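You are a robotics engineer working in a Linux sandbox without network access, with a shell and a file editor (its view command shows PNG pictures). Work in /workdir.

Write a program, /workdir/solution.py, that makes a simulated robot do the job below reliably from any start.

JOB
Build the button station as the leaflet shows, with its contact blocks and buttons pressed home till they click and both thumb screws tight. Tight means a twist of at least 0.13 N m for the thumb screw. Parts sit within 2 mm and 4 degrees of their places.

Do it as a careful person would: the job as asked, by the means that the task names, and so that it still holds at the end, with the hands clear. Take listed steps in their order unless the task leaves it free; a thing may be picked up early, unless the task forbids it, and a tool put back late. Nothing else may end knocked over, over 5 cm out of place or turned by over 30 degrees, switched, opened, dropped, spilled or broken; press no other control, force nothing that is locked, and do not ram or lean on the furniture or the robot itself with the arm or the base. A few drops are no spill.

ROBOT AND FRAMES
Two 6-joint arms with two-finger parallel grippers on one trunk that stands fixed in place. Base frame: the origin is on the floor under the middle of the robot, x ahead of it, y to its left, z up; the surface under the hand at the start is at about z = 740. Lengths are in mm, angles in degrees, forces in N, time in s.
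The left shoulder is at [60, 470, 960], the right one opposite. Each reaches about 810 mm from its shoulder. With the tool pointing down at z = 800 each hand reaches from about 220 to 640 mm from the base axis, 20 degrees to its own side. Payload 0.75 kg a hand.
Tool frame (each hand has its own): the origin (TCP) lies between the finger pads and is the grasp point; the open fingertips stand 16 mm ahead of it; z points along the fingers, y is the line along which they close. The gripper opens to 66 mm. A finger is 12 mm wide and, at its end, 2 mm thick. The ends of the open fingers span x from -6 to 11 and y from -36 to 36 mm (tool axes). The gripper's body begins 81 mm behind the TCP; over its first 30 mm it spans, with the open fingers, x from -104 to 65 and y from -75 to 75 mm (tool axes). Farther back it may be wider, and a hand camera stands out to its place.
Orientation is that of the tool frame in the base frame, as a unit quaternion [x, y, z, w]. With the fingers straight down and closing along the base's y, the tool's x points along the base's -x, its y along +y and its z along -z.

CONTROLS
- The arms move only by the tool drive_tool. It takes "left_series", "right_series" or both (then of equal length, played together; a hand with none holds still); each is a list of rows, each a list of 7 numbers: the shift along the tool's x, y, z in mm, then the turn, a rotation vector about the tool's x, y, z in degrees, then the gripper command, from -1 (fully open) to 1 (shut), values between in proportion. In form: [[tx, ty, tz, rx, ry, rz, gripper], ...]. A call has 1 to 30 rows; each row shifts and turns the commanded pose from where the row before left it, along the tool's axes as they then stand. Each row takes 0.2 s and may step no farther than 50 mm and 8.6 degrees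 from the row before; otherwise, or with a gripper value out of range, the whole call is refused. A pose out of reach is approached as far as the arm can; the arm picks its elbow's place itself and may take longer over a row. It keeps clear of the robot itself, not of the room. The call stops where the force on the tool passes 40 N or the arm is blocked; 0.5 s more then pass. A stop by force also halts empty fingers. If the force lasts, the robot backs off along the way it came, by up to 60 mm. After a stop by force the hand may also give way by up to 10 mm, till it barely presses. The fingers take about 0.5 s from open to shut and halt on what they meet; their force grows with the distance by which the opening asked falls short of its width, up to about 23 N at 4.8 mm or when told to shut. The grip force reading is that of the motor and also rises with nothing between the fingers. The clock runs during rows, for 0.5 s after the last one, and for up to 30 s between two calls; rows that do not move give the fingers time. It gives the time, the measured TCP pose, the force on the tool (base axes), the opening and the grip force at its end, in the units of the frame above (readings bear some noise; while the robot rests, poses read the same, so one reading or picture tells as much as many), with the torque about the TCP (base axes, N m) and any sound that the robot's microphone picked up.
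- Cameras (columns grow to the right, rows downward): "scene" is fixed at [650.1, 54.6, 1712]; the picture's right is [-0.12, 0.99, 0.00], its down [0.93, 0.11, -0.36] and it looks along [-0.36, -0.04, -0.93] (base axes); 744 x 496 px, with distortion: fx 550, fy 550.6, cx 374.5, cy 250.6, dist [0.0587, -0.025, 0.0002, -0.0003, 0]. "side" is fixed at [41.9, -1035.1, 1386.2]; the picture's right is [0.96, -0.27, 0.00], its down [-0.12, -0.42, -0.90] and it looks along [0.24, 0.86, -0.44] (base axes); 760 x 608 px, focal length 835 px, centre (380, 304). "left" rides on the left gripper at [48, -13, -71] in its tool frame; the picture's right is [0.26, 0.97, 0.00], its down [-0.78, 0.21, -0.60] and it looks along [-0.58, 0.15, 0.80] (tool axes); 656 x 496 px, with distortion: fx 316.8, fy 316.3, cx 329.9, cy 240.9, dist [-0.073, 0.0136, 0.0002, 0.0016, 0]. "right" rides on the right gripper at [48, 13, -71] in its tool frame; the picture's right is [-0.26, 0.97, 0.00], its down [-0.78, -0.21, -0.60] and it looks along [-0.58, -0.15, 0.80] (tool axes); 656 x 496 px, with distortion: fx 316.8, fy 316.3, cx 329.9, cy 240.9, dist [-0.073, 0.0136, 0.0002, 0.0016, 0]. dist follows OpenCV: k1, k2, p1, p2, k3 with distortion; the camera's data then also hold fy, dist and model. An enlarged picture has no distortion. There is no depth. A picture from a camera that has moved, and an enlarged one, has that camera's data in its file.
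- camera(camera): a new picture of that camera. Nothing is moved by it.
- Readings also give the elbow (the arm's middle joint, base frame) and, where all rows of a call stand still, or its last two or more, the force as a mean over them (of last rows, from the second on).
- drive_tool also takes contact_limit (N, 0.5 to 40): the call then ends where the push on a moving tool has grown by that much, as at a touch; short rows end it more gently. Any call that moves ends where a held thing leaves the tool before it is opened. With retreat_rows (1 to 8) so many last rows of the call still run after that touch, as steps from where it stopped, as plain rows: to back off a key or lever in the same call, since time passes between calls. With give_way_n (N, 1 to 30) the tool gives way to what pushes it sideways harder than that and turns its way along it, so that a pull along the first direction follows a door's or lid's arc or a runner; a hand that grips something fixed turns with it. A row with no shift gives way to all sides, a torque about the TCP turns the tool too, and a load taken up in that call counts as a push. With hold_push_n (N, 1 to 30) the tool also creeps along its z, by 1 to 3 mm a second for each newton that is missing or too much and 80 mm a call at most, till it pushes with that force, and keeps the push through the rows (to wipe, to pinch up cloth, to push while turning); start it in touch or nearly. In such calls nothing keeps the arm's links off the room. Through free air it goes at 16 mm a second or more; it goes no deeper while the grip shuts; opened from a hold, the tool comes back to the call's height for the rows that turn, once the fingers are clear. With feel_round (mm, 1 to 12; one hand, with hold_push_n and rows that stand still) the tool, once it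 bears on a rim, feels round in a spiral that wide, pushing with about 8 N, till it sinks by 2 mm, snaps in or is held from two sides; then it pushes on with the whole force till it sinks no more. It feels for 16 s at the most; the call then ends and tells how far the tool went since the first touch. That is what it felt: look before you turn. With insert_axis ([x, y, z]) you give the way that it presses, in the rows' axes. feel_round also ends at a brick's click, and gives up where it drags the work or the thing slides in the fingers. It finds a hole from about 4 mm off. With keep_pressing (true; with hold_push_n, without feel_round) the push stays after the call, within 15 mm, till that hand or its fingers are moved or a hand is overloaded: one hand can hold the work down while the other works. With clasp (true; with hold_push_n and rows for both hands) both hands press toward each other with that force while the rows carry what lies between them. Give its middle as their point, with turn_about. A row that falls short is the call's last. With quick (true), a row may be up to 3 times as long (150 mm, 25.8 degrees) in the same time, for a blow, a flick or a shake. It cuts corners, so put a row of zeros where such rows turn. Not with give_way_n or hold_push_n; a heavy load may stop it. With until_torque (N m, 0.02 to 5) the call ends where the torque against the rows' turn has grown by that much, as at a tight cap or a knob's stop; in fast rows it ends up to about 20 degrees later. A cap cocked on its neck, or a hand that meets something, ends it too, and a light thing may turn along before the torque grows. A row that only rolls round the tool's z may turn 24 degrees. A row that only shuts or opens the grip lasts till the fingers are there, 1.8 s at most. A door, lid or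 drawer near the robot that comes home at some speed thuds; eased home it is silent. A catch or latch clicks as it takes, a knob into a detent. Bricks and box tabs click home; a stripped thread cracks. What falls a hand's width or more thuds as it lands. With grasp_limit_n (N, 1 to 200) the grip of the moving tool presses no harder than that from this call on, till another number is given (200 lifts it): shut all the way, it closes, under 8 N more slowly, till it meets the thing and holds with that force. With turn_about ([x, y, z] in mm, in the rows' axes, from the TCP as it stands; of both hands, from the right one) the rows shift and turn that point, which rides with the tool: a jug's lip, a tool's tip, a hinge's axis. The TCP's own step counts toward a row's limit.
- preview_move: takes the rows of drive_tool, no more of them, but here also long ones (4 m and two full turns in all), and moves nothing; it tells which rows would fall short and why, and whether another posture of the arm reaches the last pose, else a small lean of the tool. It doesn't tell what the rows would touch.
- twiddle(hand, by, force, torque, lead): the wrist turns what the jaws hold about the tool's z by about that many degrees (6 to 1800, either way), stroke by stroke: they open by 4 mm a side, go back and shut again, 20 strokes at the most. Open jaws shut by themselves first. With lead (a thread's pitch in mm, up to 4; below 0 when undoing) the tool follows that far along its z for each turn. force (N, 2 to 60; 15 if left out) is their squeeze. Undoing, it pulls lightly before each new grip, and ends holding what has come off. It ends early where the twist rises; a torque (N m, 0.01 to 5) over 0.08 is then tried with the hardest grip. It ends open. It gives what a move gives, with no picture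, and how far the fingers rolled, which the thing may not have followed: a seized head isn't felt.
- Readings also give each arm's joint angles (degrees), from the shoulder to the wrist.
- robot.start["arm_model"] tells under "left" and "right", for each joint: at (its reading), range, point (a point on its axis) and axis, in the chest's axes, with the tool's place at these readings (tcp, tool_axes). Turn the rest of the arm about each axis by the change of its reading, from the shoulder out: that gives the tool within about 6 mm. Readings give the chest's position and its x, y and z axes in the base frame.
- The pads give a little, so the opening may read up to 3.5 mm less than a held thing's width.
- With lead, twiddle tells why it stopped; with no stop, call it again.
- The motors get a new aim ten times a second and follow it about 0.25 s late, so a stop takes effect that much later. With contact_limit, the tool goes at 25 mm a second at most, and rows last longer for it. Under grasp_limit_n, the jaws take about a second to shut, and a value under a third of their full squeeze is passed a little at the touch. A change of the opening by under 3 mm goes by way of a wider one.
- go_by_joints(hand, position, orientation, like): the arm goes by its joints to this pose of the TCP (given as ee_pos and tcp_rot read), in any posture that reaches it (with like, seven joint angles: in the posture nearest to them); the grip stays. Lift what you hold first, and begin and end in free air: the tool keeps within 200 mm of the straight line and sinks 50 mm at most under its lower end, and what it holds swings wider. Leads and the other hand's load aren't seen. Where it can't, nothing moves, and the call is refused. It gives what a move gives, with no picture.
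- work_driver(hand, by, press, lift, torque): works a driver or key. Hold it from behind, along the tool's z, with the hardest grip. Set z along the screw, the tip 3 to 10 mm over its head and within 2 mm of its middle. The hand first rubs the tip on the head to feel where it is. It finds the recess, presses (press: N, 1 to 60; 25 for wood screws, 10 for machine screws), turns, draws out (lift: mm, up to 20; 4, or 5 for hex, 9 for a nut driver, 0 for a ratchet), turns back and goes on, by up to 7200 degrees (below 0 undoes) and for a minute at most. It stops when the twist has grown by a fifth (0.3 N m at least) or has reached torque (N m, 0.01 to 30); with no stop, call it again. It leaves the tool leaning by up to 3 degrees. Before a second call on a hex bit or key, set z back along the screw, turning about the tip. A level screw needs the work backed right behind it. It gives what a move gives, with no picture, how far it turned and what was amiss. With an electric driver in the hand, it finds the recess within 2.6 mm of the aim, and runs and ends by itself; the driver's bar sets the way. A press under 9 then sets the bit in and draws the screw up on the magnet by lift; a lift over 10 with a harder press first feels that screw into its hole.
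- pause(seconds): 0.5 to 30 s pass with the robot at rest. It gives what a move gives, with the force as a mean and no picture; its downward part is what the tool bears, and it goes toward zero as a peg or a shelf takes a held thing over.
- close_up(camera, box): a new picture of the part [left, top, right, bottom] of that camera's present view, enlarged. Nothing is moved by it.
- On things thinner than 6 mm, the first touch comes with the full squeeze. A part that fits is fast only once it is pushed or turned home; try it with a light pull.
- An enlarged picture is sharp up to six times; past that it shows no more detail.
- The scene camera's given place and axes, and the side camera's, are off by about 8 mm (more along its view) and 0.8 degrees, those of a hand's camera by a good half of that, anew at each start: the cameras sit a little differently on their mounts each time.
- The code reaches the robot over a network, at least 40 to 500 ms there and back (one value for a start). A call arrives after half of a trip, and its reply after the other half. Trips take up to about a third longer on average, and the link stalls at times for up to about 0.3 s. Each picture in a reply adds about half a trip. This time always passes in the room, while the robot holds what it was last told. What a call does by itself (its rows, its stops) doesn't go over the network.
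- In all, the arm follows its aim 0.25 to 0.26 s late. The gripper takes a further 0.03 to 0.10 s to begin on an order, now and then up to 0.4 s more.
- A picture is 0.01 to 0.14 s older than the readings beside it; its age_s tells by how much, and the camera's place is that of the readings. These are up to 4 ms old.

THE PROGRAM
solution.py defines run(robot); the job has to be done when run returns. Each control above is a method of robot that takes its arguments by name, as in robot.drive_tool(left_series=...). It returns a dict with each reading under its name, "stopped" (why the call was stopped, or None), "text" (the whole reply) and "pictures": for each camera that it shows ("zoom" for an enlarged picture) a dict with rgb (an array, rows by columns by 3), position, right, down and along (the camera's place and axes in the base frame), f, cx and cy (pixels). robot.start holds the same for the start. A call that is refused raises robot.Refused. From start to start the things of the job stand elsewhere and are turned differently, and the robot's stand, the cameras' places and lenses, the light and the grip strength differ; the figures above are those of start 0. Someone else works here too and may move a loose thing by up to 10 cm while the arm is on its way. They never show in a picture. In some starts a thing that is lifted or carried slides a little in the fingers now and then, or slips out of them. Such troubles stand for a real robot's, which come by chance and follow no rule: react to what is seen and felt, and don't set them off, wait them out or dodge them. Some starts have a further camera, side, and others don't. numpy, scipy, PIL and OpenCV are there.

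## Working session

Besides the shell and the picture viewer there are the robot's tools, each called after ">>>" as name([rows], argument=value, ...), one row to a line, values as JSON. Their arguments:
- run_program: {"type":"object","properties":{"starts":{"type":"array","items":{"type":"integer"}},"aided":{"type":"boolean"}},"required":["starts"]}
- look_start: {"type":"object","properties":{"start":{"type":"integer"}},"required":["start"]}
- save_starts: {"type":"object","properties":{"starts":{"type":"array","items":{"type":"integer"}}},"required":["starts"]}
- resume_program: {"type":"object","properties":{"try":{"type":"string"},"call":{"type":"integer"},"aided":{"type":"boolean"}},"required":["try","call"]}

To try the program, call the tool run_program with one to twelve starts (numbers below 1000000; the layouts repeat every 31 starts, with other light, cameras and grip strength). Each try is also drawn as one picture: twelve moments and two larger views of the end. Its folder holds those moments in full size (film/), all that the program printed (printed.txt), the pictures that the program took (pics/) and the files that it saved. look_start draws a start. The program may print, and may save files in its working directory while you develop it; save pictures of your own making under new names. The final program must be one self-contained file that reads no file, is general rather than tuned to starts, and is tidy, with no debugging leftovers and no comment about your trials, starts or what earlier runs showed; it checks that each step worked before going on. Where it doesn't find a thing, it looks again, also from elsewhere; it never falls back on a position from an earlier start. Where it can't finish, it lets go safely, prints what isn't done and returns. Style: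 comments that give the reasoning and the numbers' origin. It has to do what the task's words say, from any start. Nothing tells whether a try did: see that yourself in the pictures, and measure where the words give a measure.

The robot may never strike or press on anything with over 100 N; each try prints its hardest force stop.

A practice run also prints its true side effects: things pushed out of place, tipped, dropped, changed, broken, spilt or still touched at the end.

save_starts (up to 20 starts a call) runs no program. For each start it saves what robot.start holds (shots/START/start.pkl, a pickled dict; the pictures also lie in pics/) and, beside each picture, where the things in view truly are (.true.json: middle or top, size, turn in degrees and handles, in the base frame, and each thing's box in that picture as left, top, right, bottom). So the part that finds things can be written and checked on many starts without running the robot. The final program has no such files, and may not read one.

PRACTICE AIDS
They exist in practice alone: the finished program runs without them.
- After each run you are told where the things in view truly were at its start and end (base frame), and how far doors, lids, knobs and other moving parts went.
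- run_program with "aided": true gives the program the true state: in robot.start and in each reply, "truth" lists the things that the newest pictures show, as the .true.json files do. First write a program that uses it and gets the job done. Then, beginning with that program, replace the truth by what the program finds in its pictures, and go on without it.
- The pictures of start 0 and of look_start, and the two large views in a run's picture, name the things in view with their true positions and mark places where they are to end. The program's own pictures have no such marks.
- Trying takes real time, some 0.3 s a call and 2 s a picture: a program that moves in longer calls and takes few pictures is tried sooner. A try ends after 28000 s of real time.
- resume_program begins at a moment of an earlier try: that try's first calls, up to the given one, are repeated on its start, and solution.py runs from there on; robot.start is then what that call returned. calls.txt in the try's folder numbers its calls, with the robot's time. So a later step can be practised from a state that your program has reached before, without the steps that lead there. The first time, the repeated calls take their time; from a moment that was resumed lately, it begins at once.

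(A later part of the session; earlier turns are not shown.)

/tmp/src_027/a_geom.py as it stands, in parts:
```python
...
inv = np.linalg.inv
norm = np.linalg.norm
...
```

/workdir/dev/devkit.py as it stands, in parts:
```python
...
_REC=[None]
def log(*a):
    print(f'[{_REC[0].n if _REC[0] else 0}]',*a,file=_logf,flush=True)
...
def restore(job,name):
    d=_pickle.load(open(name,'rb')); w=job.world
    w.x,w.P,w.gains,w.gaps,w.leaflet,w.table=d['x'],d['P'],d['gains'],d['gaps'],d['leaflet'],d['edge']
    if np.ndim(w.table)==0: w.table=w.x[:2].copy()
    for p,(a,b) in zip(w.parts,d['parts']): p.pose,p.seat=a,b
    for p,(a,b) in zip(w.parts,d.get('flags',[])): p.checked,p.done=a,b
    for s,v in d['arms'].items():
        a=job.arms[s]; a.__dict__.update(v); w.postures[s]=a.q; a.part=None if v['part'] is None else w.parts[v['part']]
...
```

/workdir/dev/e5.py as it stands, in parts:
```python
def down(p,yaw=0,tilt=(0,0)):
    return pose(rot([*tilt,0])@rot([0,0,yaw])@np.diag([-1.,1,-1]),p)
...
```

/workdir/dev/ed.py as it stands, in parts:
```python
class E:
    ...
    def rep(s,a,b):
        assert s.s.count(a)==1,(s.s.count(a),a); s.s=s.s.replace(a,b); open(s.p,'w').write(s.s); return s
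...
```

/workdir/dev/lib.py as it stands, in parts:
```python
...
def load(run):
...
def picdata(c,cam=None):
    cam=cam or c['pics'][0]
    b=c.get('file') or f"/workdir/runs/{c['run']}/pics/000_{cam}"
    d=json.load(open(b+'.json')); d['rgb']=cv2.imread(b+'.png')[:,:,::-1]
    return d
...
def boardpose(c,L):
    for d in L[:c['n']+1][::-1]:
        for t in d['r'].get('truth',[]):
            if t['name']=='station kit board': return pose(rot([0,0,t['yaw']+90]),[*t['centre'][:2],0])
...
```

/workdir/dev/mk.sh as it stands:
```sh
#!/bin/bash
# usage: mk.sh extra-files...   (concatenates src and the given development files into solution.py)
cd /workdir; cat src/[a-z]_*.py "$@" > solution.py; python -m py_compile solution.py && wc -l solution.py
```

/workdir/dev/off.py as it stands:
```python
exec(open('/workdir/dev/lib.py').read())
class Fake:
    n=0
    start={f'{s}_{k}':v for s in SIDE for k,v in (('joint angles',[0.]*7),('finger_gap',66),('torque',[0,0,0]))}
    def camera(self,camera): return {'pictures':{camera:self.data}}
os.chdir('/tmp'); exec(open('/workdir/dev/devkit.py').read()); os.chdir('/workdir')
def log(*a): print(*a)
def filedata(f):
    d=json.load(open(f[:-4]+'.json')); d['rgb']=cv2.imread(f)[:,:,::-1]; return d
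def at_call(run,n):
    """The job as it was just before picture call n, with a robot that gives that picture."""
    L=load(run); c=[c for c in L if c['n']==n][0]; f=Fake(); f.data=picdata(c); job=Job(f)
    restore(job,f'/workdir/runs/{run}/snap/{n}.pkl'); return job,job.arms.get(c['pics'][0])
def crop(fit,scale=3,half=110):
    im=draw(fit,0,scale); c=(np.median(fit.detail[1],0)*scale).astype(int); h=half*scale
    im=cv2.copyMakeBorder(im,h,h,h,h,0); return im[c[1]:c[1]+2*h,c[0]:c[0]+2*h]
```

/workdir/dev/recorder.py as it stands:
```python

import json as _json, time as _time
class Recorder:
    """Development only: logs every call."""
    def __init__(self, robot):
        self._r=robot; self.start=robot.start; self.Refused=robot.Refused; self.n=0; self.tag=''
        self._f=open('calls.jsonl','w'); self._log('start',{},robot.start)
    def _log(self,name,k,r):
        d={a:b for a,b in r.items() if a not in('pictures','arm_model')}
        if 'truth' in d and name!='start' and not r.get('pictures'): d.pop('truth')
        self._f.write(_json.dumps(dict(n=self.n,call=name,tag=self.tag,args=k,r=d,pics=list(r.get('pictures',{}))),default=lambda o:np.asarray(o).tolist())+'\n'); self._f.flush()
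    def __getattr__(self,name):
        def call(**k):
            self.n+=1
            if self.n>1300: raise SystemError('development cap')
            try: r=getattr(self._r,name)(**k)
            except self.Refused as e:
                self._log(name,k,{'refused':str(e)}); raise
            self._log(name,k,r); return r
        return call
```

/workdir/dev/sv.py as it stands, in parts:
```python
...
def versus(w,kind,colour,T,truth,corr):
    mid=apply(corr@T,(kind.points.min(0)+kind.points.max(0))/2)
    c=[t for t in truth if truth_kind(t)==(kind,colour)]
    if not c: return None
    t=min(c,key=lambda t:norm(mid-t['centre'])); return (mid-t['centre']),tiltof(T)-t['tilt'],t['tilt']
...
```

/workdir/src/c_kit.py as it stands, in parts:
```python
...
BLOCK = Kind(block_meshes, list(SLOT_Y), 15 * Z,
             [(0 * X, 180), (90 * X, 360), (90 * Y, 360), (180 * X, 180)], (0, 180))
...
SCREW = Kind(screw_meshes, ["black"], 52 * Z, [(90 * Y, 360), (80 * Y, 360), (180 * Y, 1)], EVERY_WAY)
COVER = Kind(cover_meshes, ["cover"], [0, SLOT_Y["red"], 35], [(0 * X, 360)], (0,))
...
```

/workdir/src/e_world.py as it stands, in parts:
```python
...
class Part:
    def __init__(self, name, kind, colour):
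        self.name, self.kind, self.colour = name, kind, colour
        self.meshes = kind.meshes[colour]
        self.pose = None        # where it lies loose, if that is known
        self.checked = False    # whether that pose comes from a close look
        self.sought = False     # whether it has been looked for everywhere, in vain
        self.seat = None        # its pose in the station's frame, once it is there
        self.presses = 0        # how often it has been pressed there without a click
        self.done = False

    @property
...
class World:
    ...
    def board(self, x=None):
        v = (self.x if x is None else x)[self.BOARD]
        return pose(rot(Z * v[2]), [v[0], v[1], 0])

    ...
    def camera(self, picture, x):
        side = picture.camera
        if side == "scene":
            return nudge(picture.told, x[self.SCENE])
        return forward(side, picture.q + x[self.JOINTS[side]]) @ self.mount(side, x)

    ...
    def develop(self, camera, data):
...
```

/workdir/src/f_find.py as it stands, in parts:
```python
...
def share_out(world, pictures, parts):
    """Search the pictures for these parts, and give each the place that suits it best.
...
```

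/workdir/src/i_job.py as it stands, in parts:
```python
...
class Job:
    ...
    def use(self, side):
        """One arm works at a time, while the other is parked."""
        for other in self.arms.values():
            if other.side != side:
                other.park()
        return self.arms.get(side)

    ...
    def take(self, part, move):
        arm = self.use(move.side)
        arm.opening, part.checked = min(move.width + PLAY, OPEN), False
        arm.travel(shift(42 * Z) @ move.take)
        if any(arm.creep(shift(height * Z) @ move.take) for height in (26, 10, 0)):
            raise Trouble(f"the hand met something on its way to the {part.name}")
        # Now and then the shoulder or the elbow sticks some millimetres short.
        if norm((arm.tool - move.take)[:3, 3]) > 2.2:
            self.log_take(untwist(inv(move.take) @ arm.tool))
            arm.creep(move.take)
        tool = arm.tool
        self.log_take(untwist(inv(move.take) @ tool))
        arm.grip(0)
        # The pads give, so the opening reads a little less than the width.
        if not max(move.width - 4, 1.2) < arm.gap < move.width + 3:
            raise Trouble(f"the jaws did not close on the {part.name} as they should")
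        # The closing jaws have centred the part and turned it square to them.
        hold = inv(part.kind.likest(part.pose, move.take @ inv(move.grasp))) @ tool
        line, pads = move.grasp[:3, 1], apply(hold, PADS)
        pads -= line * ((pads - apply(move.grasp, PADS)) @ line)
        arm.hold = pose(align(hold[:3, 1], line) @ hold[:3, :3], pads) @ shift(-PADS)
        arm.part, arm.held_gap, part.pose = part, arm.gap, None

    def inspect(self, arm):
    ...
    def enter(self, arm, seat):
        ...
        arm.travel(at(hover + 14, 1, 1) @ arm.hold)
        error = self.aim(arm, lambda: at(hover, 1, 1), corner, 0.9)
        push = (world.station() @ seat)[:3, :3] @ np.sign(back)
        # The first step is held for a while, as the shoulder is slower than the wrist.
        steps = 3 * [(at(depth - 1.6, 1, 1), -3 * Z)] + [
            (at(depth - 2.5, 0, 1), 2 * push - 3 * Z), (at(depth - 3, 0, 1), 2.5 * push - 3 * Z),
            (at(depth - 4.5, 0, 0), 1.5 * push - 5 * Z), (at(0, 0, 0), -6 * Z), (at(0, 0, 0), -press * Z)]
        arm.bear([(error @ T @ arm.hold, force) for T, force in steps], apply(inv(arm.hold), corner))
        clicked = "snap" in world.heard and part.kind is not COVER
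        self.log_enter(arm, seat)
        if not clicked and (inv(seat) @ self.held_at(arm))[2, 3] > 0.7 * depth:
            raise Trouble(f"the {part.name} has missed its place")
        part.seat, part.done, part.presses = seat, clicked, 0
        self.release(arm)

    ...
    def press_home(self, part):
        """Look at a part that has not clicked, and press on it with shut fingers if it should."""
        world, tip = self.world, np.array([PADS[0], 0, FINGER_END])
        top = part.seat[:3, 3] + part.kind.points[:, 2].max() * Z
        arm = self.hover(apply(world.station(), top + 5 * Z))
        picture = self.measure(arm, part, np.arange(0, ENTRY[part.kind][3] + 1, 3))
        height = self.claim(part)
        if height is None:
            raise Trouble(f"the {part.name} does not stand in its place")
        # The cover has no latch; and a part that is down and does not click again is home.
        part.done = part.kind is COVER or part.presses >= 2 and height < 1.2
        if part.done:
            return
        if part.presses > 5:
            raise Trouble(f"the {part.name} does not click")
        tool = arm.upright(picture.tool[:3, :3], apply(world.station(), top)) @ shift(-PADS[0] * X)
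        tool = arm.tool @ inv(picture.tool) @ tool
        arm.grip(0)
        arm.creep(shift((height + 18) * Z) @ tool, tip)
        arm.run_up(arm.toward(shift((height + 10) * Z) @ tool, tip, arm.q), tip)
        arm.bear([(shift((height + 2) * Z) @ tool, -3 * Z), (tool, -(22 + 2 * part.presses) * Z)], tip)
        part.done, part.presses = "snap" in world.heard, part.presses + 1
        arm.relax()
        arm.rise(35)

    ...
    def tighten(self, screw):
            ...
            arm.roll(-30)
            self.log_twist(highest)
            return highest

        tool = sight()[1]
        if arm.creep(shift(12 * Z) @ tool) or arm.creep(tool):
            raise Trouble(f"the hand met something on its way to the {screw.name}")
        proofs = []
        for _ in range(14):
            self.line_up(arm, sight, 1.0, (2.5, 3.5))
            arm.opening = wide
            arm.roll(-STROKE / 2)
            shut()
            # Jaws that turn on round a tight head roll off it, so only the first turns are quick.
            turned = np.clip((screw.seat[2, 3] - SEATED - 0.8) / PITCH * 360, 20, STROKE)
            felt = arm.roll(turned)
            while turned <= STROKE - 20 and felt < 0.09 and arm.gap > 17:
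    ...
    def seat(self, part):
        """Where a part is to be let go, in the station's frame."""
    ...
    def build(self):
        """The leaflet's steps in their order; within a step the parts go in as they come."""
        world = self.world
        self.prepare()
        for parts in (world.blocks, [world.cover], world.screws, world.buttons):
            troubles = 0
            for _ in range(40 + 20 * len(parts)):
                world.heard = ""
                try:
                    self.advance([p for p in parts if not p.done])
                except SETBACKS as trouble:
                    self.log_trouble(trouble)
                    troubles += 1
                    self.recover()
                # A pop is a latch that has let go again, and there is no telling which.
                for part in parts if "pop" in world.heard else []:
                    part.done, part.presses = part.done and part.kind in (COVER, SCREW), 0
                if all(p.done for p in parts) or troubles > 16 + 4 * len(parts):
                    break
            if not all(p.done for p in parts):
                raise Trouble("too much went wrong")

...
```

```bash
cd /workdir; export OMP_NUM_THREADS=1; cat > /tmp/bz.py <<'E'
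import json,glob,re
for r in sorted(glob.glob('/workdir/runs/02[67]_start*')):
    L=[json.loads(l) for l in open(r+'/calls.jsonl')]; log=open(r+'/log.txt').read(); out=[]
    for b in ('white','green','blue','red'):
        m=re.findall(r'\[(\d+)\] entered %s button (\w*)'%b,log)
        if not m: continue
        n=int(m[-1][0]); v=[]
        for c in L[n+3:]:
            for t in c['r'].get('truth',[]):
                if t['name']==b+' button':
                    s=f"{t['centre'][2]-800:.0f}/{t.get('tilt')}"
                    if not v or v[-1]!=s: v.append(s)
        out.append(f"{b[0]}{'S' if m[-1][1] else '-'} "+','.join(v))
    print(r[-8:],' | '.join(out))
E
python /tmp/bz.py; python - <<'E'
import json
L=[json.loads(l) for l in open('/workdir/runs/027_start144/calls.jsonl')]
print([t for t in L[814]['r']['truth'] if 'white button' in t['name']])
E
```

```text
start100 wS 2/0 | gS 1/0 | b- 3/2,1/0 | rS 
start101 wS 3/1 | gS 1/0 | bS  | rS 5/0
start104 wS 2/1 | gS 3/1,2/1,3/1 | b- 4/2 | rS 6/1,6/0,5/0,6/0
start106 w- 8/4 | gS 1/0,20/8,19/8,20/8,19/8,9/0,8/8,8/0,10/14,8/0,10/15,8/0,10/13,8/0,9/11,8/0,5/8 | bS 9/3,10/7,9/3,12/13,9/3,12/13,9/3,12/11,9/2,11/10,9/2,6/10,6/9,6/10 | rS 6/1,32/8,30/8,31/9,30/8,13/1,15/8,13/1,17/14,13/1,17/14,13/1,13/0,17/12,13/0,16/11,13/0,13/1,13/0,10/9,9/9,9/8,9/9
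start108 w- 4/1,2/2 | gS 2/2 | bS  | rS 5/0
start110 w- 6/3,2/4 | gS 2/1 | bS  | rS 5/0
start117 wS  | g- 4/1,1/0 | bS 2/1 | rS 6/1
start119 wS 2/1 | gS 2/1 | bS 2/1
start121 wS 1/0 | gS 2/1 | bS 1/0 | rS 
_start93 wS  | gS 1/0 | bS 2/1 | rS 6/1,6/0
_start97 wS 1/0 | g- 3/1,1/0 | bS  | r- 8/1,5/0
_start98 wS 2/2 | gS  | bS 2/1 | rS 6/2
start126 wS 1/0 | gS 1/0 | bS  | rS 6/3
start130 w- 3/2,1/0 | gS  | bS 2/1 | rS 6/0,5/0,6/0
start133 
start134 wS  | g- 4/2,1/0 | b- 5/2,1/0 | rS 6/1
start138 g- 3/1,1/0 | bS 1/0 | rS 5/0
start140 wS 2/1,2/0,1/0,2/0 | g- 4/1 | bS 1/0 | rS 6/1
start142 w- 4/1,1/0 | gS 2/1 | bS  | rS 6/1
start143 wS  | g- 4/1,1/0 | bS 2/2 | rS 5/0
start144 wS 3/1,2/1,3/1 | g- 4/1 | bS 2/2 | rS 6/1
start145 
start146 w- 4/2 | gS 2/1 | bS 2/0 | rS 6/1
start150 w- 6/1,1/0 | gS 2/1 | bS 2/1 | rS 
[{'name': 'white button', 'centre': [447.0, 82.0, 803.0], 'size': [29.0, 29.0, 29.0], 'yaw': 166.0, 'tilt': 1, 'foot_top_z': [788.0, 817.0]}]
```

```bash
cd /workdir; cat > dev/x8.py <<'E'

def run(robot):
    R=_REC[0]=Recorder(robot); job=Job(R)
    restore(job,'/workdir/runs/027_start144/snap/814.pkl'); w=job.world
    for p in w.parts: p.presses=0
    def show(tag):
        r=R.camera(camera='scene'); print(tag,repr(w.heard),[(t['name'][:1],t['centre'],t['tilt'],t['foot_top_z']) for t in r['truth'] if t['name'].endswith(' button')])
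    g=[p for p in w.buttons if p.colour=='green'][0]; g.seat,g.pose=job.seat(g),None
    show('start')
    for c in ('green','white','blue','red','white'):
        p=[p for p in w.buttons if p.colour==c][0]; w.heard=''; job.press_home(p); job.use(None); show(c)
E
bash dev/mk.sh dev/recorder.py dev/devkit.py dev/x8.py
```

```text
2329 solution.py
```

>>> resume_program(try="027_start144", call=813, aided=true)

```text
start 144: the program ran to its end; ended at 1369 s after 51 calls; force stops 0; side effects: none; picture: runs/029_start144/film.png
truly, at the start (base frame, mm): station cover middle [588.0, 40.0, 767.0], turned 109.0 degrees; white contact block middle [615.0, 361.0, 755.0], turned -18.0 degrees; green contact block middle [593.0, 252.0, 764.0], turned 62.0 degrees; blue contact block middle [333.0, 140.0, 749.0], turned 114.0 degrees; red contact block middle [422.0, 422.0, 755.0], turned -120.0 degrees; white button middle [463.0, -372.0, 754.0], turned -141.0 degrees; green button middle [313.0, -217.0, 754.0], turned -127.0 degrees; blue button middle [473.0, -225.0, 763.0], turned -23.0 degrees; red button middle [459.0, -290.0, 767.0], turned 121.0 degrees; thumb screw middle [526.0, 288.0, 759.0], turned -161.0 degrees; thumb screw middle [606.0, -274.0, 760.0], turned 17.0 degrees; station base middle [445.0, 29.0, 760.0], turned -90.0 degrees; station kit board middle [505.0, 20.0, 767.0], turned -90.0 degrees
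truly, at the end (base frame, mm): station cover middle [446.0, 19.0, 783.0], turned -90.0 degrees; white contact block middle [446.0, 83.0, 768.0], turned 90.0 degrees; green contact block middle [446.0, 41.0, 768.0], turned 91.0 degrees; blue contact block middle [446.0, -1.0, 768.0], turned 90.0 degrees; red contact block middle [446.0, -43.0, 768.0], turned 90.0 degrees; white button middle [446.0, 82.0, 801.0], turned 166.0 degrees; green button middle [446.0, 40.0, 801.0], turned 105.0 degrees; blue button middle [446.0, -2.0, 801.0], turned 142.0 degrees; red button middle [446.0, -44.0, 805.0], turned -37.0 degrees; thumb screw middle [446.0, 121.0, 788.0], turned 30.0 degrees; thumb screw middle [446.0, -81.0, 788.0], turned 51.0 degrees
start '' [('w', [446.0, 82.0, 803.0], 1, [788.0, 818.0]), ('g', [446.0, 40.0, 803.0], 0, [788.0, 817.0]), ('b', [446.0, -2.0, 803.0], 2, [787.0, 818.0]), ('r', [446.0, -44.0, 806.0], 1, [787.0, 824.0])]
green '' [('w', [446.0, 82.0, 803.0], 1, [788.0, 818.0]), ('g', [446.0, 40.0, 801.0], 0, [787.0, 816.0]), ('b', [446.0, -2.0, 803.0], 2, [787.0, 818.0]), ('r', [446.0, -44.0, 806.0], 1, [787.0, 824.0])]
white '' [('w', [446.0, 82.0, 801.0], 0, [787.0, 816.0]), ('g', [446.0, 40.0, 801.0], 0, [787.0, 816.0]), ('b', [446.0, -2.0, 803.0], 2, [787.0, 818.0]), ('r', [446.0, -44.0, 806.0], 1, [787.0, 824.0])]
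blue '' [('w', [446.0, 82.0, 801.0], 0, [787.0, 816.0]), ('g', [446.0, 40.0, 801.0], 0, [787.0, 816.0]), ('b', [446.0, -2.0, 801.0], 0, [787.0, 816.0]), ('r', [446.0, -44.0, 806.0], 1, [787.0, 824.0])]
red '' [('w', [446.0, 82.0, 801.0], 0, [787.0, 816.0]), ('g', [446.0, 40.0, 801.0], 0, [787.0, 816.0]), ('b', [446.0, -2.0, 801.0], 0, [787.0, 816.0]), ('r', [446.0, -43.0, 805.0], 0, [787.0, 824.0])]
white '' [('w', [446.0, 82.0, 801.0], 0, [787.0, 816.0]), ('g', [446.0, 40.0, 801.0], 0, [787.0, 816.0]), ('b', [446.0, -2.0, 801.0], 0, [787.0, 816.0]), ('r', [446.0, -44.0, 805.0], 0, [787.0, 824.0])]
```

```bash
cd /workdir; export OMP_NUM_THREADS=1; cat > /tmp/bz.py <<'E'
import json,glob,re
for r in sorted(glob.glob('/workdir/runs/02[567]_start*')):
    if not glob.glob(r+'/log.txt'): continue
    L=[json.loads(l) for l in open(r+'/calls.jsonl')]; log=open(r+'/log.txt').read(); out=[]
    for b in ('white','green','blue','red'):
        m=re.findall(r'\[(\d+)\] entered %s contact block (\w*)'%b,log)
        if not m: continue
        n=int(m[-1][0]); v=[]
        for c in L[n+3:]:
            for t in c['r'].get('truth',[]):
                if t['name']==b+' contact block':
                    s=f"{t['centre'][2]-760:.0f}/{t.get('tilt')}:{t['foot_top_z'][0]-750:.0f},{t['foot_top_z'][1]-780:.0f}"
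                    if not v or v[-1]!=s: v.append(s)
        out.append(f"{b[0]}{'S' if m[-1][1] else '-'} "+' '.join(v[:3]))
    print(r[-8:],' | '.join(out))
E
python /tmp/bz.py | tail -24;  python - <<'E'
import json
L=[json.loads(l) for l in open('/workdir/runs/027_start144/calls.jsonl')]
print([t for t in L[21]['r']['truth'] if 'green c' in t['name'] or 'base' in t['name'] or 'cover' in t['name']])
print([t for t in L[814]['r']['truth'] if 'cover' in t['name'] or 'screw' in t['name']])
E
```

```text
start100 wS 8/0:2,3 | gS 8/0:2,3 | bS 8/0:2,3 | rS 8/0:2,3
start101 wS 8/0:2,3 | gS 8/0:2,3 | bS 8/0:2,3 | rS 8/0:2,3
start104 wS 8/0:2,3 | gS 8/0:2,3 | bS 8/0:2,3 | rS 8/0:2,3
start106 wS 8/0:2,3 23/8:15,21 22/8:14,20 | gS 8/0:2,3 27/8:19,25 26/8:18,24 | bS 8/0:2,3 31/8:23,28 29/8:21,27 | rS 8/0:2,3 35/8:27,32 33/8:25,31
start108 wS 8/0:2,3 | gS 8/0:2,3 | bS 8/0:2,3 | rS 8/0:2,3
start110 wS 8/0:2,3 | gS 8/0:2,3 | bS 8/0:2,3 | rS 8/0:2,3
start117 wS 9/0:3,4 | gS 8/0:2,3 | bS 8/0:2,3 | rS 8/0:2,3
start119 wS 8/0:2,3 | gS 8/0:2,3 | bS 8/0:2,3 | rS 8/0:2,3
start121 wS 8/0:2,3 | gS 8/0:2,3 | bS 8/0:2,3 | rS 8/0:2,3
_start93 wS 8/0:2,3 | gS 8/0:2,3 | bS 8/0:2,3 | rS 8/0:2,3
_start97 wS 8/0:2,3 | gS 8/0:2,3 | bS 8/0:2,3 | rS 8/0:2,3
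_start98 wS 8/0:2,3 | gS 8/0:2,3 | bS 8/0:2,3 | rS 8/0:2,3
start126 wS 8/0:2,3 | gS 8/0:2,3 | bS 8/0:2,3 | rS 8/0:2,3
start130 wS 8/0:2,3 | gS 8/0:2,3 | bS 8/0:2,3 | rS 8/0:2,3
start133 
start134 wS 8/0:2,3 | gS 8/0:2,3 | bS 8/0:2,3 | rS 8/0:2,3
start138 wS 8/0:2,3 | gS 8/0:2,3 | bS 8/0:2,3 | rS 8/0:2,3
start140 wS 8/0:2,3 | gS 8/0:2,3 | bS 8/0:2,3 | rS 8/0:2,3
start142 wS 8/0:2,3 | gS 8/0:2,3 | bS 8/0:2,3 | rS 8/0:2,3
start143 wS 8/0:2,3 | gS 8/0:2,3 | bS 8/0:2,3 | rS 8/0:2,3
start144 wS 8/0:2,3 | gS 8/0:2,3 | bS 8/0:2,3 | rS 8/0:2,3
start145 gS 8/0:2,3 | bS 8/0:2,3 | rS 8/0:2,3
start146 wS 8/0:2,3 | gS 8/0:2,3 | bS 8/0:2,3 | rS 8/0:2,3
start150 wS 8/0:2,3 | gS 8/0:2,3 | bS 8/0:2,3 | rS 8/0:2,3Traceback (most recent call last):
  File "<stdin>", line 3, in <module>
KeyError: 'truth'
```

```bash
cd /workdir; export OMP_NUM_THREADS=1; cat > /tmp/e.py <<'E'
exec(open('/workdir/dev/ed.py').read())
e=E('src/e_world.py')
e.rep('''        self.presses = 0        # how often it has been pressed there without a click
        self.done = False
''','''        self.presses = 0        # how often it has been pressed there with the fingertips
        self.clicked = self.done = False
''')
e=E('src/i_job.py')
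e.rep('''        clicked = "snap" in world.heard and part.kind is not COVER
''','''        part.clicked = "snap" in world.heard and part.kind is not COVER
''')
e.rep("if not clicked and (inv(seat)","if not part.clicked and (inv(seat)")
e.rep('''        part.seat, part.done, part.presses = seat, clicked, 0
''','''        # A block clicks as it gets home, but a button up to 2 mm before that.
        part.seat, part.done, part.presses = seat, part.clicked and part.kind is BLOCK, 0
''')
e.rep('''"""Look at a part that has not clicked, and press on it with shut fingers if it should."""''','''"""Look at a part that stands in its place, and press on it with shut fingers till it is home."""''')
e.rep('''        # The cover has no latch; and a part that is down and does not click again is home.
        part.done = part.kind is COVER or part.presses >= 2 and height < 1.2
''','''        # The cover has no latch. Another part must have been pressed, and have clicked or look to be
        # right down. With only one of these signs, it is pressed a few times more.
        signs = int(part.clicked) + int(height < 1.2)
        part.done = part.kind is COVER or part.presses >= (np.inf, 3, 1)[signs]
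''')
e.rep('''        part.done, part.presses = "snap" in world.heard, part.presses + 1
''','''        part.clicked, part.presses = part.clicked or "snap" in world.heard, part.presses + 1
''')
e.rep('''                    part.done, part.presses = part.done and part.kind in (COVER, SCREW), 0
''','''                    part.done, part.clicked, part.presses = part.done and part.kind in (COVER, SCREW), False, 0
''')
e.rep("for _ in range(14):","for _ in range(20):")
e.rep('''        arm.part, arm.held_gap, part.pose = part, arm.gap, None
''','''        arm.part, arm.held_gap, part.pose, part.clicked = part, arm.gap, None, False
''')
E
python /tmp/e.py; bash dev/mk.sh dev/recorder.py dev/devkit.py dev/full.py; cat dev/sv.py dev/pl1.py
```

```text
2325 solution.py
# usage: sv.py runs...: replays each run's first survey and close looks, and compares with the truth
exec(open('/workdir/dev/off.py').read())
def log(*a): pass
def truth_kind(t):
    n=t['name']
    return (BLOCK,n.split()[0]) if 'block' in n else (MUSHROOM,'red') if n=='red button' else (BUTTON,n.split()[0]) if 'button' in n and 'station' not in n else (SCREW,'black') if 'screw' in n else (COVER,'cover') if 'cover' in n else None
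def versus(w,kind,colour,T,truth,corr):
    mid=apply(corr@T,(kind.points.min(0)+kind.points.max(0))/2)
    c=[t for t in truth if truth_kind(t)==(kind,colour)]
    if not c: return None
    t=min(c,key=lambda t:norm(mid-t['centre'])); return (mid-t['centre']),tiltof(T)-t['tilt'],t['tilt']
if __name__=='__main__':
  for run in sys.argv[1:]:
    L=load(run); lines=open(f'/workdir/runs/{run}/log.txt').read().splitlines(); num=lambda l:int(l[1:l.index(']')])
    n=num([l for l in lines if 'SURVEY' in l][0]); job,_=at_call(run,n-7); w=job.world; t0=time.time()
    corr=boardpose(L[n],L)@inv(w.board()); truth=[t for c in L[n-8:n+1] for t in c['r'].get('truth',[])]
    share_out(w,[w.develop('scene',picdata(c)) for c in L[n-7:n+1]],[p for p in w.parts if p.kind is not COVER]); out=[]
    for p in w.parts:
        v=p.pose is not None and versus(w,p.kind,p.colour,p.pose,truth,corr)
        if not v or norm(v[0][:2])>9 or abs(v[0][2])>3.5 or abs(v[1])>10: out.append((p.name,v and (v[0].round().tolist(),round(v[1]),v[2])))
    print(run,'survey',out,round(time.time()-t0)); errs=[]
    for l in lines:
        if '] found ' not in l: continue
        n=num(l); job,arm=at_call(run,n); w=job.world; part=[p for p in w.parts if p.name in l][0]
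        corr=boardpose(L[n],L)@inv(w.board()); pic=arm.look()
        F=[f for f in identify(w,pic,part.centre,[part.kind],w.fixed()+w.loose(but=part),14,(part.colour,part.pose)) if f.plain and f.colour==part.colour]
        v=F and versus(w,part.kind,part.colour,F[0].pose,L[n]['r']['truth'],corr)
        if v: errs.append(np.r_[v[0],v[1]])
        if not v or norm(v[0][:2])>4 or abs(v[0][2])>2 or abs(v[1])>6: print('   ',n,part.name,v and (v[0].round(1).tolist(),round(v[1]),v[2]))
    print('   rms',np.sqrt((np.array(errs)**2).mean(0)),flush=True)
exec(open('/workdir/dev/det1.py').read().split("if __name__")[0])
TR=pickle.load(open('/workdir/dev/truth.pkl','rb'))
LF=pickle.load(open('/workdir/dev/leaflets.pkl','rb'))
def world_of(k,rng):
    w=World(None); tr=TR[k]; B=[t for t in tr if 'board' in t['name']][0]['centre']; w.x[:2]=B[:2]; w.table=np.array(B[:2])
    w.leaflet=w.board()@LF[k if k!=28 else 0]; sc=list(w.screws)
    for t in tr:
        kc=truth_kind(t)
        if not kc: continue
        kind,col=kc; p=sc.pop() if kind is SCREW else [p for p in w.parts if p.kind is kind and p.colour==col][0]
        if kind is COVER: R=rot(Z*(t['yaw']+90))
        elif kind is BLOCK and t['tilt']>60: R=rot(Z*t['yaw'])@rot(90*X)
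        elif kind is BLOCK:
            loc=np.array(t['centre'][:2])-B[:2]; i=(BOARD_HALF-abs(loc)).argmin(); R=rot(np.cross(Z,np.eye(3)[i]*np.sign(loc[i]))*t['tilt'])@rot(Z*(t['yaw']+90))
        else: R=rot(Z*(t['yaw']-90))@rot(Y*t['tilt'])
        mid=(kind.points.min(0)+kind.points.max(0))/2
        xy=np.array(t['centre'][:2])+(R@(kind.centre-mid))[:2]
        p.pose=kind.resting(R,xy,round(t['foot_top_z'][0])-.4 if kind is not SCREW or t['tilt']>100 else t['centre'][2]-9.75 if abs(t['tilt']-90)<1 else ground(w.fixed(),xy))
    return w
def seat_of(w,p):
    return shift([0,SLOT_Y[p.colour],FLOOR]) if p.kind is BLOCK else shift(LEDGE*Z) if p.kind is COVER else shift([0,SCREW_Y[w.screws.index(p)],24]) if p.kind is SCREW else shift([0,SLOT_Y[p.colour],38])
if __name__=='__main__':
  class Fake:
    start={f'{s}_{k}':v for s in SIDE for k,v in (('joint angles',[0.]*7),('finger_gap',66),('torque',[0,0,0]))}
  for k in map(int,sys.argv[1:]):
    job=Job(Fake()); w=world_of(k,None); w.robot=Fake(); job.world=w; job.failed={p:[] for p in w.parts}; job.arms={s:Arm(w,s) for s in SIDE}; out=[]; t0=time.time()
    for parts in (w.blocks,[w.cover],w.screws,w.buttons):
        for i in range(20):
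            todo=[p for p in parts if not p.done]
            if not todo: break
            p=job.choose(todo); seat=job.seat(p)
            m=Planner(w,p).next_move(w.station()@seat,(),None if p in todo else job.keep_free)
            if m is None: out.append('FAIL '+p.name); p.done=True; p.pose=None; continue
            s=m.side[0].upper() if not m.final else m.side[0]
            if p not in todo: s='['+p.name+']'+s
            if not job.arms[m.side].overlook(p,m.take): s+='(noview)'
            p.pose=m.goal
            if m.total>30 or m.final: s+=f'{m.total:.0f}'
            if m.final: p.pose=None; p.done=True; p.seat=seat if p.kind is not SCREW else seat@shift(-10*Z)
            out.append(s)
        out.append('|')
    print(k,' '.join(out),round(time.time()-t0),flush=True)
```

```bash
cd /workdir; export OMP_NUM_THREADS=1; (timeout 560 python dev/pl1.py $(seq 0 2 30) > /tmp/o0 2>&1 & timeout 560 python dev/pl1.py $(seq 1 2 29) > /tmp/o1 2>&1; wait); sort -n /tmp/o0 /tmp/o1
```

```text
0 L r0 l2 l0 l0 | r3 | R r4 L35 l3 | r0 r0 r0 r0 | 23
1 r0 l3 l1 l0 | r15 | R r4 l12 | r0 R R r1 r6 R l0 | 22
2 l3 l0 l0 L L l0 | l13 | R r7 L l4 | r2 R l0 R l0 r8 | 40
3 L r0 r0 l0 L r0 | r6 | r7 L l3 | r0 r0 r0 r1 | 34
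4 L r0 L r0 l2 [cover]R R r2 | r0 | l3 r5 | r0 r0 r0 r0 | 29
5 l0 l0 L L l1 L30 L r0 | L l1 | l7 L l3 | r0 R r12 r1 r7 | 61
6 l1 L L l0 R R r0 l2 | l7 | l3 r15 | r0 r0 r7 l2 | 48
7 l1 l0 L r0 l6 | l5 | r4 L35 l3 | r0 r0 r1 R r6 | 27
8 l5 l1 l0 l0 | l7 | r7 l12 | r0 r1 r7 r0 | 8
9 L r0 L r2 L r2 L r2 | r1 | r3 l5 | r0 r0 r0 R L r2 | 44
10 l0 l0 l0 l3 | l1 | l13 l12 | r3 R l3 l2 l0 | 13
11 L r0 l2 L r0 [cover]R L39 L r4 | r0 | L r3 l3 | r0 r0 r8 r0 | 63
12 l5 l1 l0 L L l0 | r5 | r8 R r3 | r7 R R R r6 r0 r2 | 47
13 l0 l2 L L l0 [cover]L L62 L l0 | l0 | l9 R r3 | r2 r8 l0 R l0 | 66
14 l5 l0 l0 l1 | L l1 | r4 l3 | r0 r1 R R r7 r1 | 14
15 l0 l0 l0 l0 | l0 | l3 L r5 | r0 R R l0 l2 L36 R r1 | 23
16 L r0 l1 l0 l6 | r6 | r3 l3 | r0 r1 r0 R R l0 | 22
17 l5 l1 l0 L L l0 | l7 | r4 R r3 | r0 r1 r7 R R r1 | 34
18 L r0 r4 L r0 L r0 | r0 | L r4 l3 | r0 r0 r0 r1 | 30
19 l0 l0 l0 l0 | l3 | r8 l5 | r2 R r0 r9 l3 | 9
20 L r0 l1 l1 L l3 | L l5 | l3 r7 | r0 R R l0 R l0 r1 | 35
21 l0 l0 l0 l0 | l3 | l3 R r4 | r2 r9 r0 R l5 | 14
22 l0 l0 l0 L l0 | l3 | l7 L l4 | r0 R r2 r9 l5 | 23
23 l0 l2 l4 L l0 | l2 | l3 R r3 | r3 l1 R l2 R l2 | 30
24 L r2 L r2 R34 L r2 L31 r0 | r1 | r5 r7 | r0 r0 r0 r0 | 62
25 L r0 L r0 l2 L R r0 | r1 | l3 R r5 | r0 r0 r0 R L l0 | 53
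26 r0 L r0 L r0 L r0 | r0 | r12 R l3 | r0 R L r0 r0 R31 L r0 | 58
27 l0 l0 l2 L l0 | l1 | l9 R r3 | r3 R R l2 l0 l11 | 27
28 l5 l0 l0 l2 | l7 | r4 l3 | r1 l0 r0 R r1 | 8
29 l5 l0 l1 l2 | l11 | R r3 r6 | r0 r1 R R l0 l0 | 16
30 l0 l0 l3 l2 | l0 | l5 R r3 | r3 l0 R l2 L l2 | 15
```

```bash
cd /workdir; export OMP_NUM_THREADS=1; cat > /tmp/s2.py <<'E'
exec(open('/workdir/dev/sv.py').read().split("if __name__")[0])
for run in sys.argv[1:]:
    L=load(run); lines=open(f'/workdir/runs/{run}/log.txt').read().splitlines(); num=lambda l:int(l[1:l.index(']')])
    n=num([l for l in lines if 'SURVEY' in l][0]); job,_=at_call(run,n-7); w=job.world; t0=time.time()
    corr=boardpose(L[n],L)@inv(w.board()); truth=[t for c in L[n-8:n+1] for t in c['r'].get('truth',[])]
    share_out(w,[w.develop('scene',picdata(c)) for c in L[n-7:n+1]],[p for p in w.parts if p.kind is not COVER]); out=[]
    for p in w.parts:
        v=p.pose is not None and versus(w,p.kind,p.colour,p.pose,truth,corr)
        if not v or norm(v[0][:2])>9 or abs(v[0][2])>3.5 or abs(v[1])>10: out.append((p.name,v and (v[0].round().tolist(),round(v[1]),v[2])))
    print(run,'survey',out,round(time.time()-t0))
E
(python /tmp/s2.py 027_start145 027_start146 027_start150 027_start126 > /tmp/o0 2>&1 & python /tmp/s2.py 027_start138 027_start140 027_start142 027_start130 > /tmp/o1 2>&1; wait); cat /tmp/o0 /tmp/o1
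```

```text
027_start145 survey [] 20
027_start146 survey [] 21
027_start150 survey [('red button', False)] 20
027_start126 survey [] 23
027_start138 survey [] 41
027_start140 survey [] 20
027_start142 survey [] 29
027_start130 survey [] 20
```

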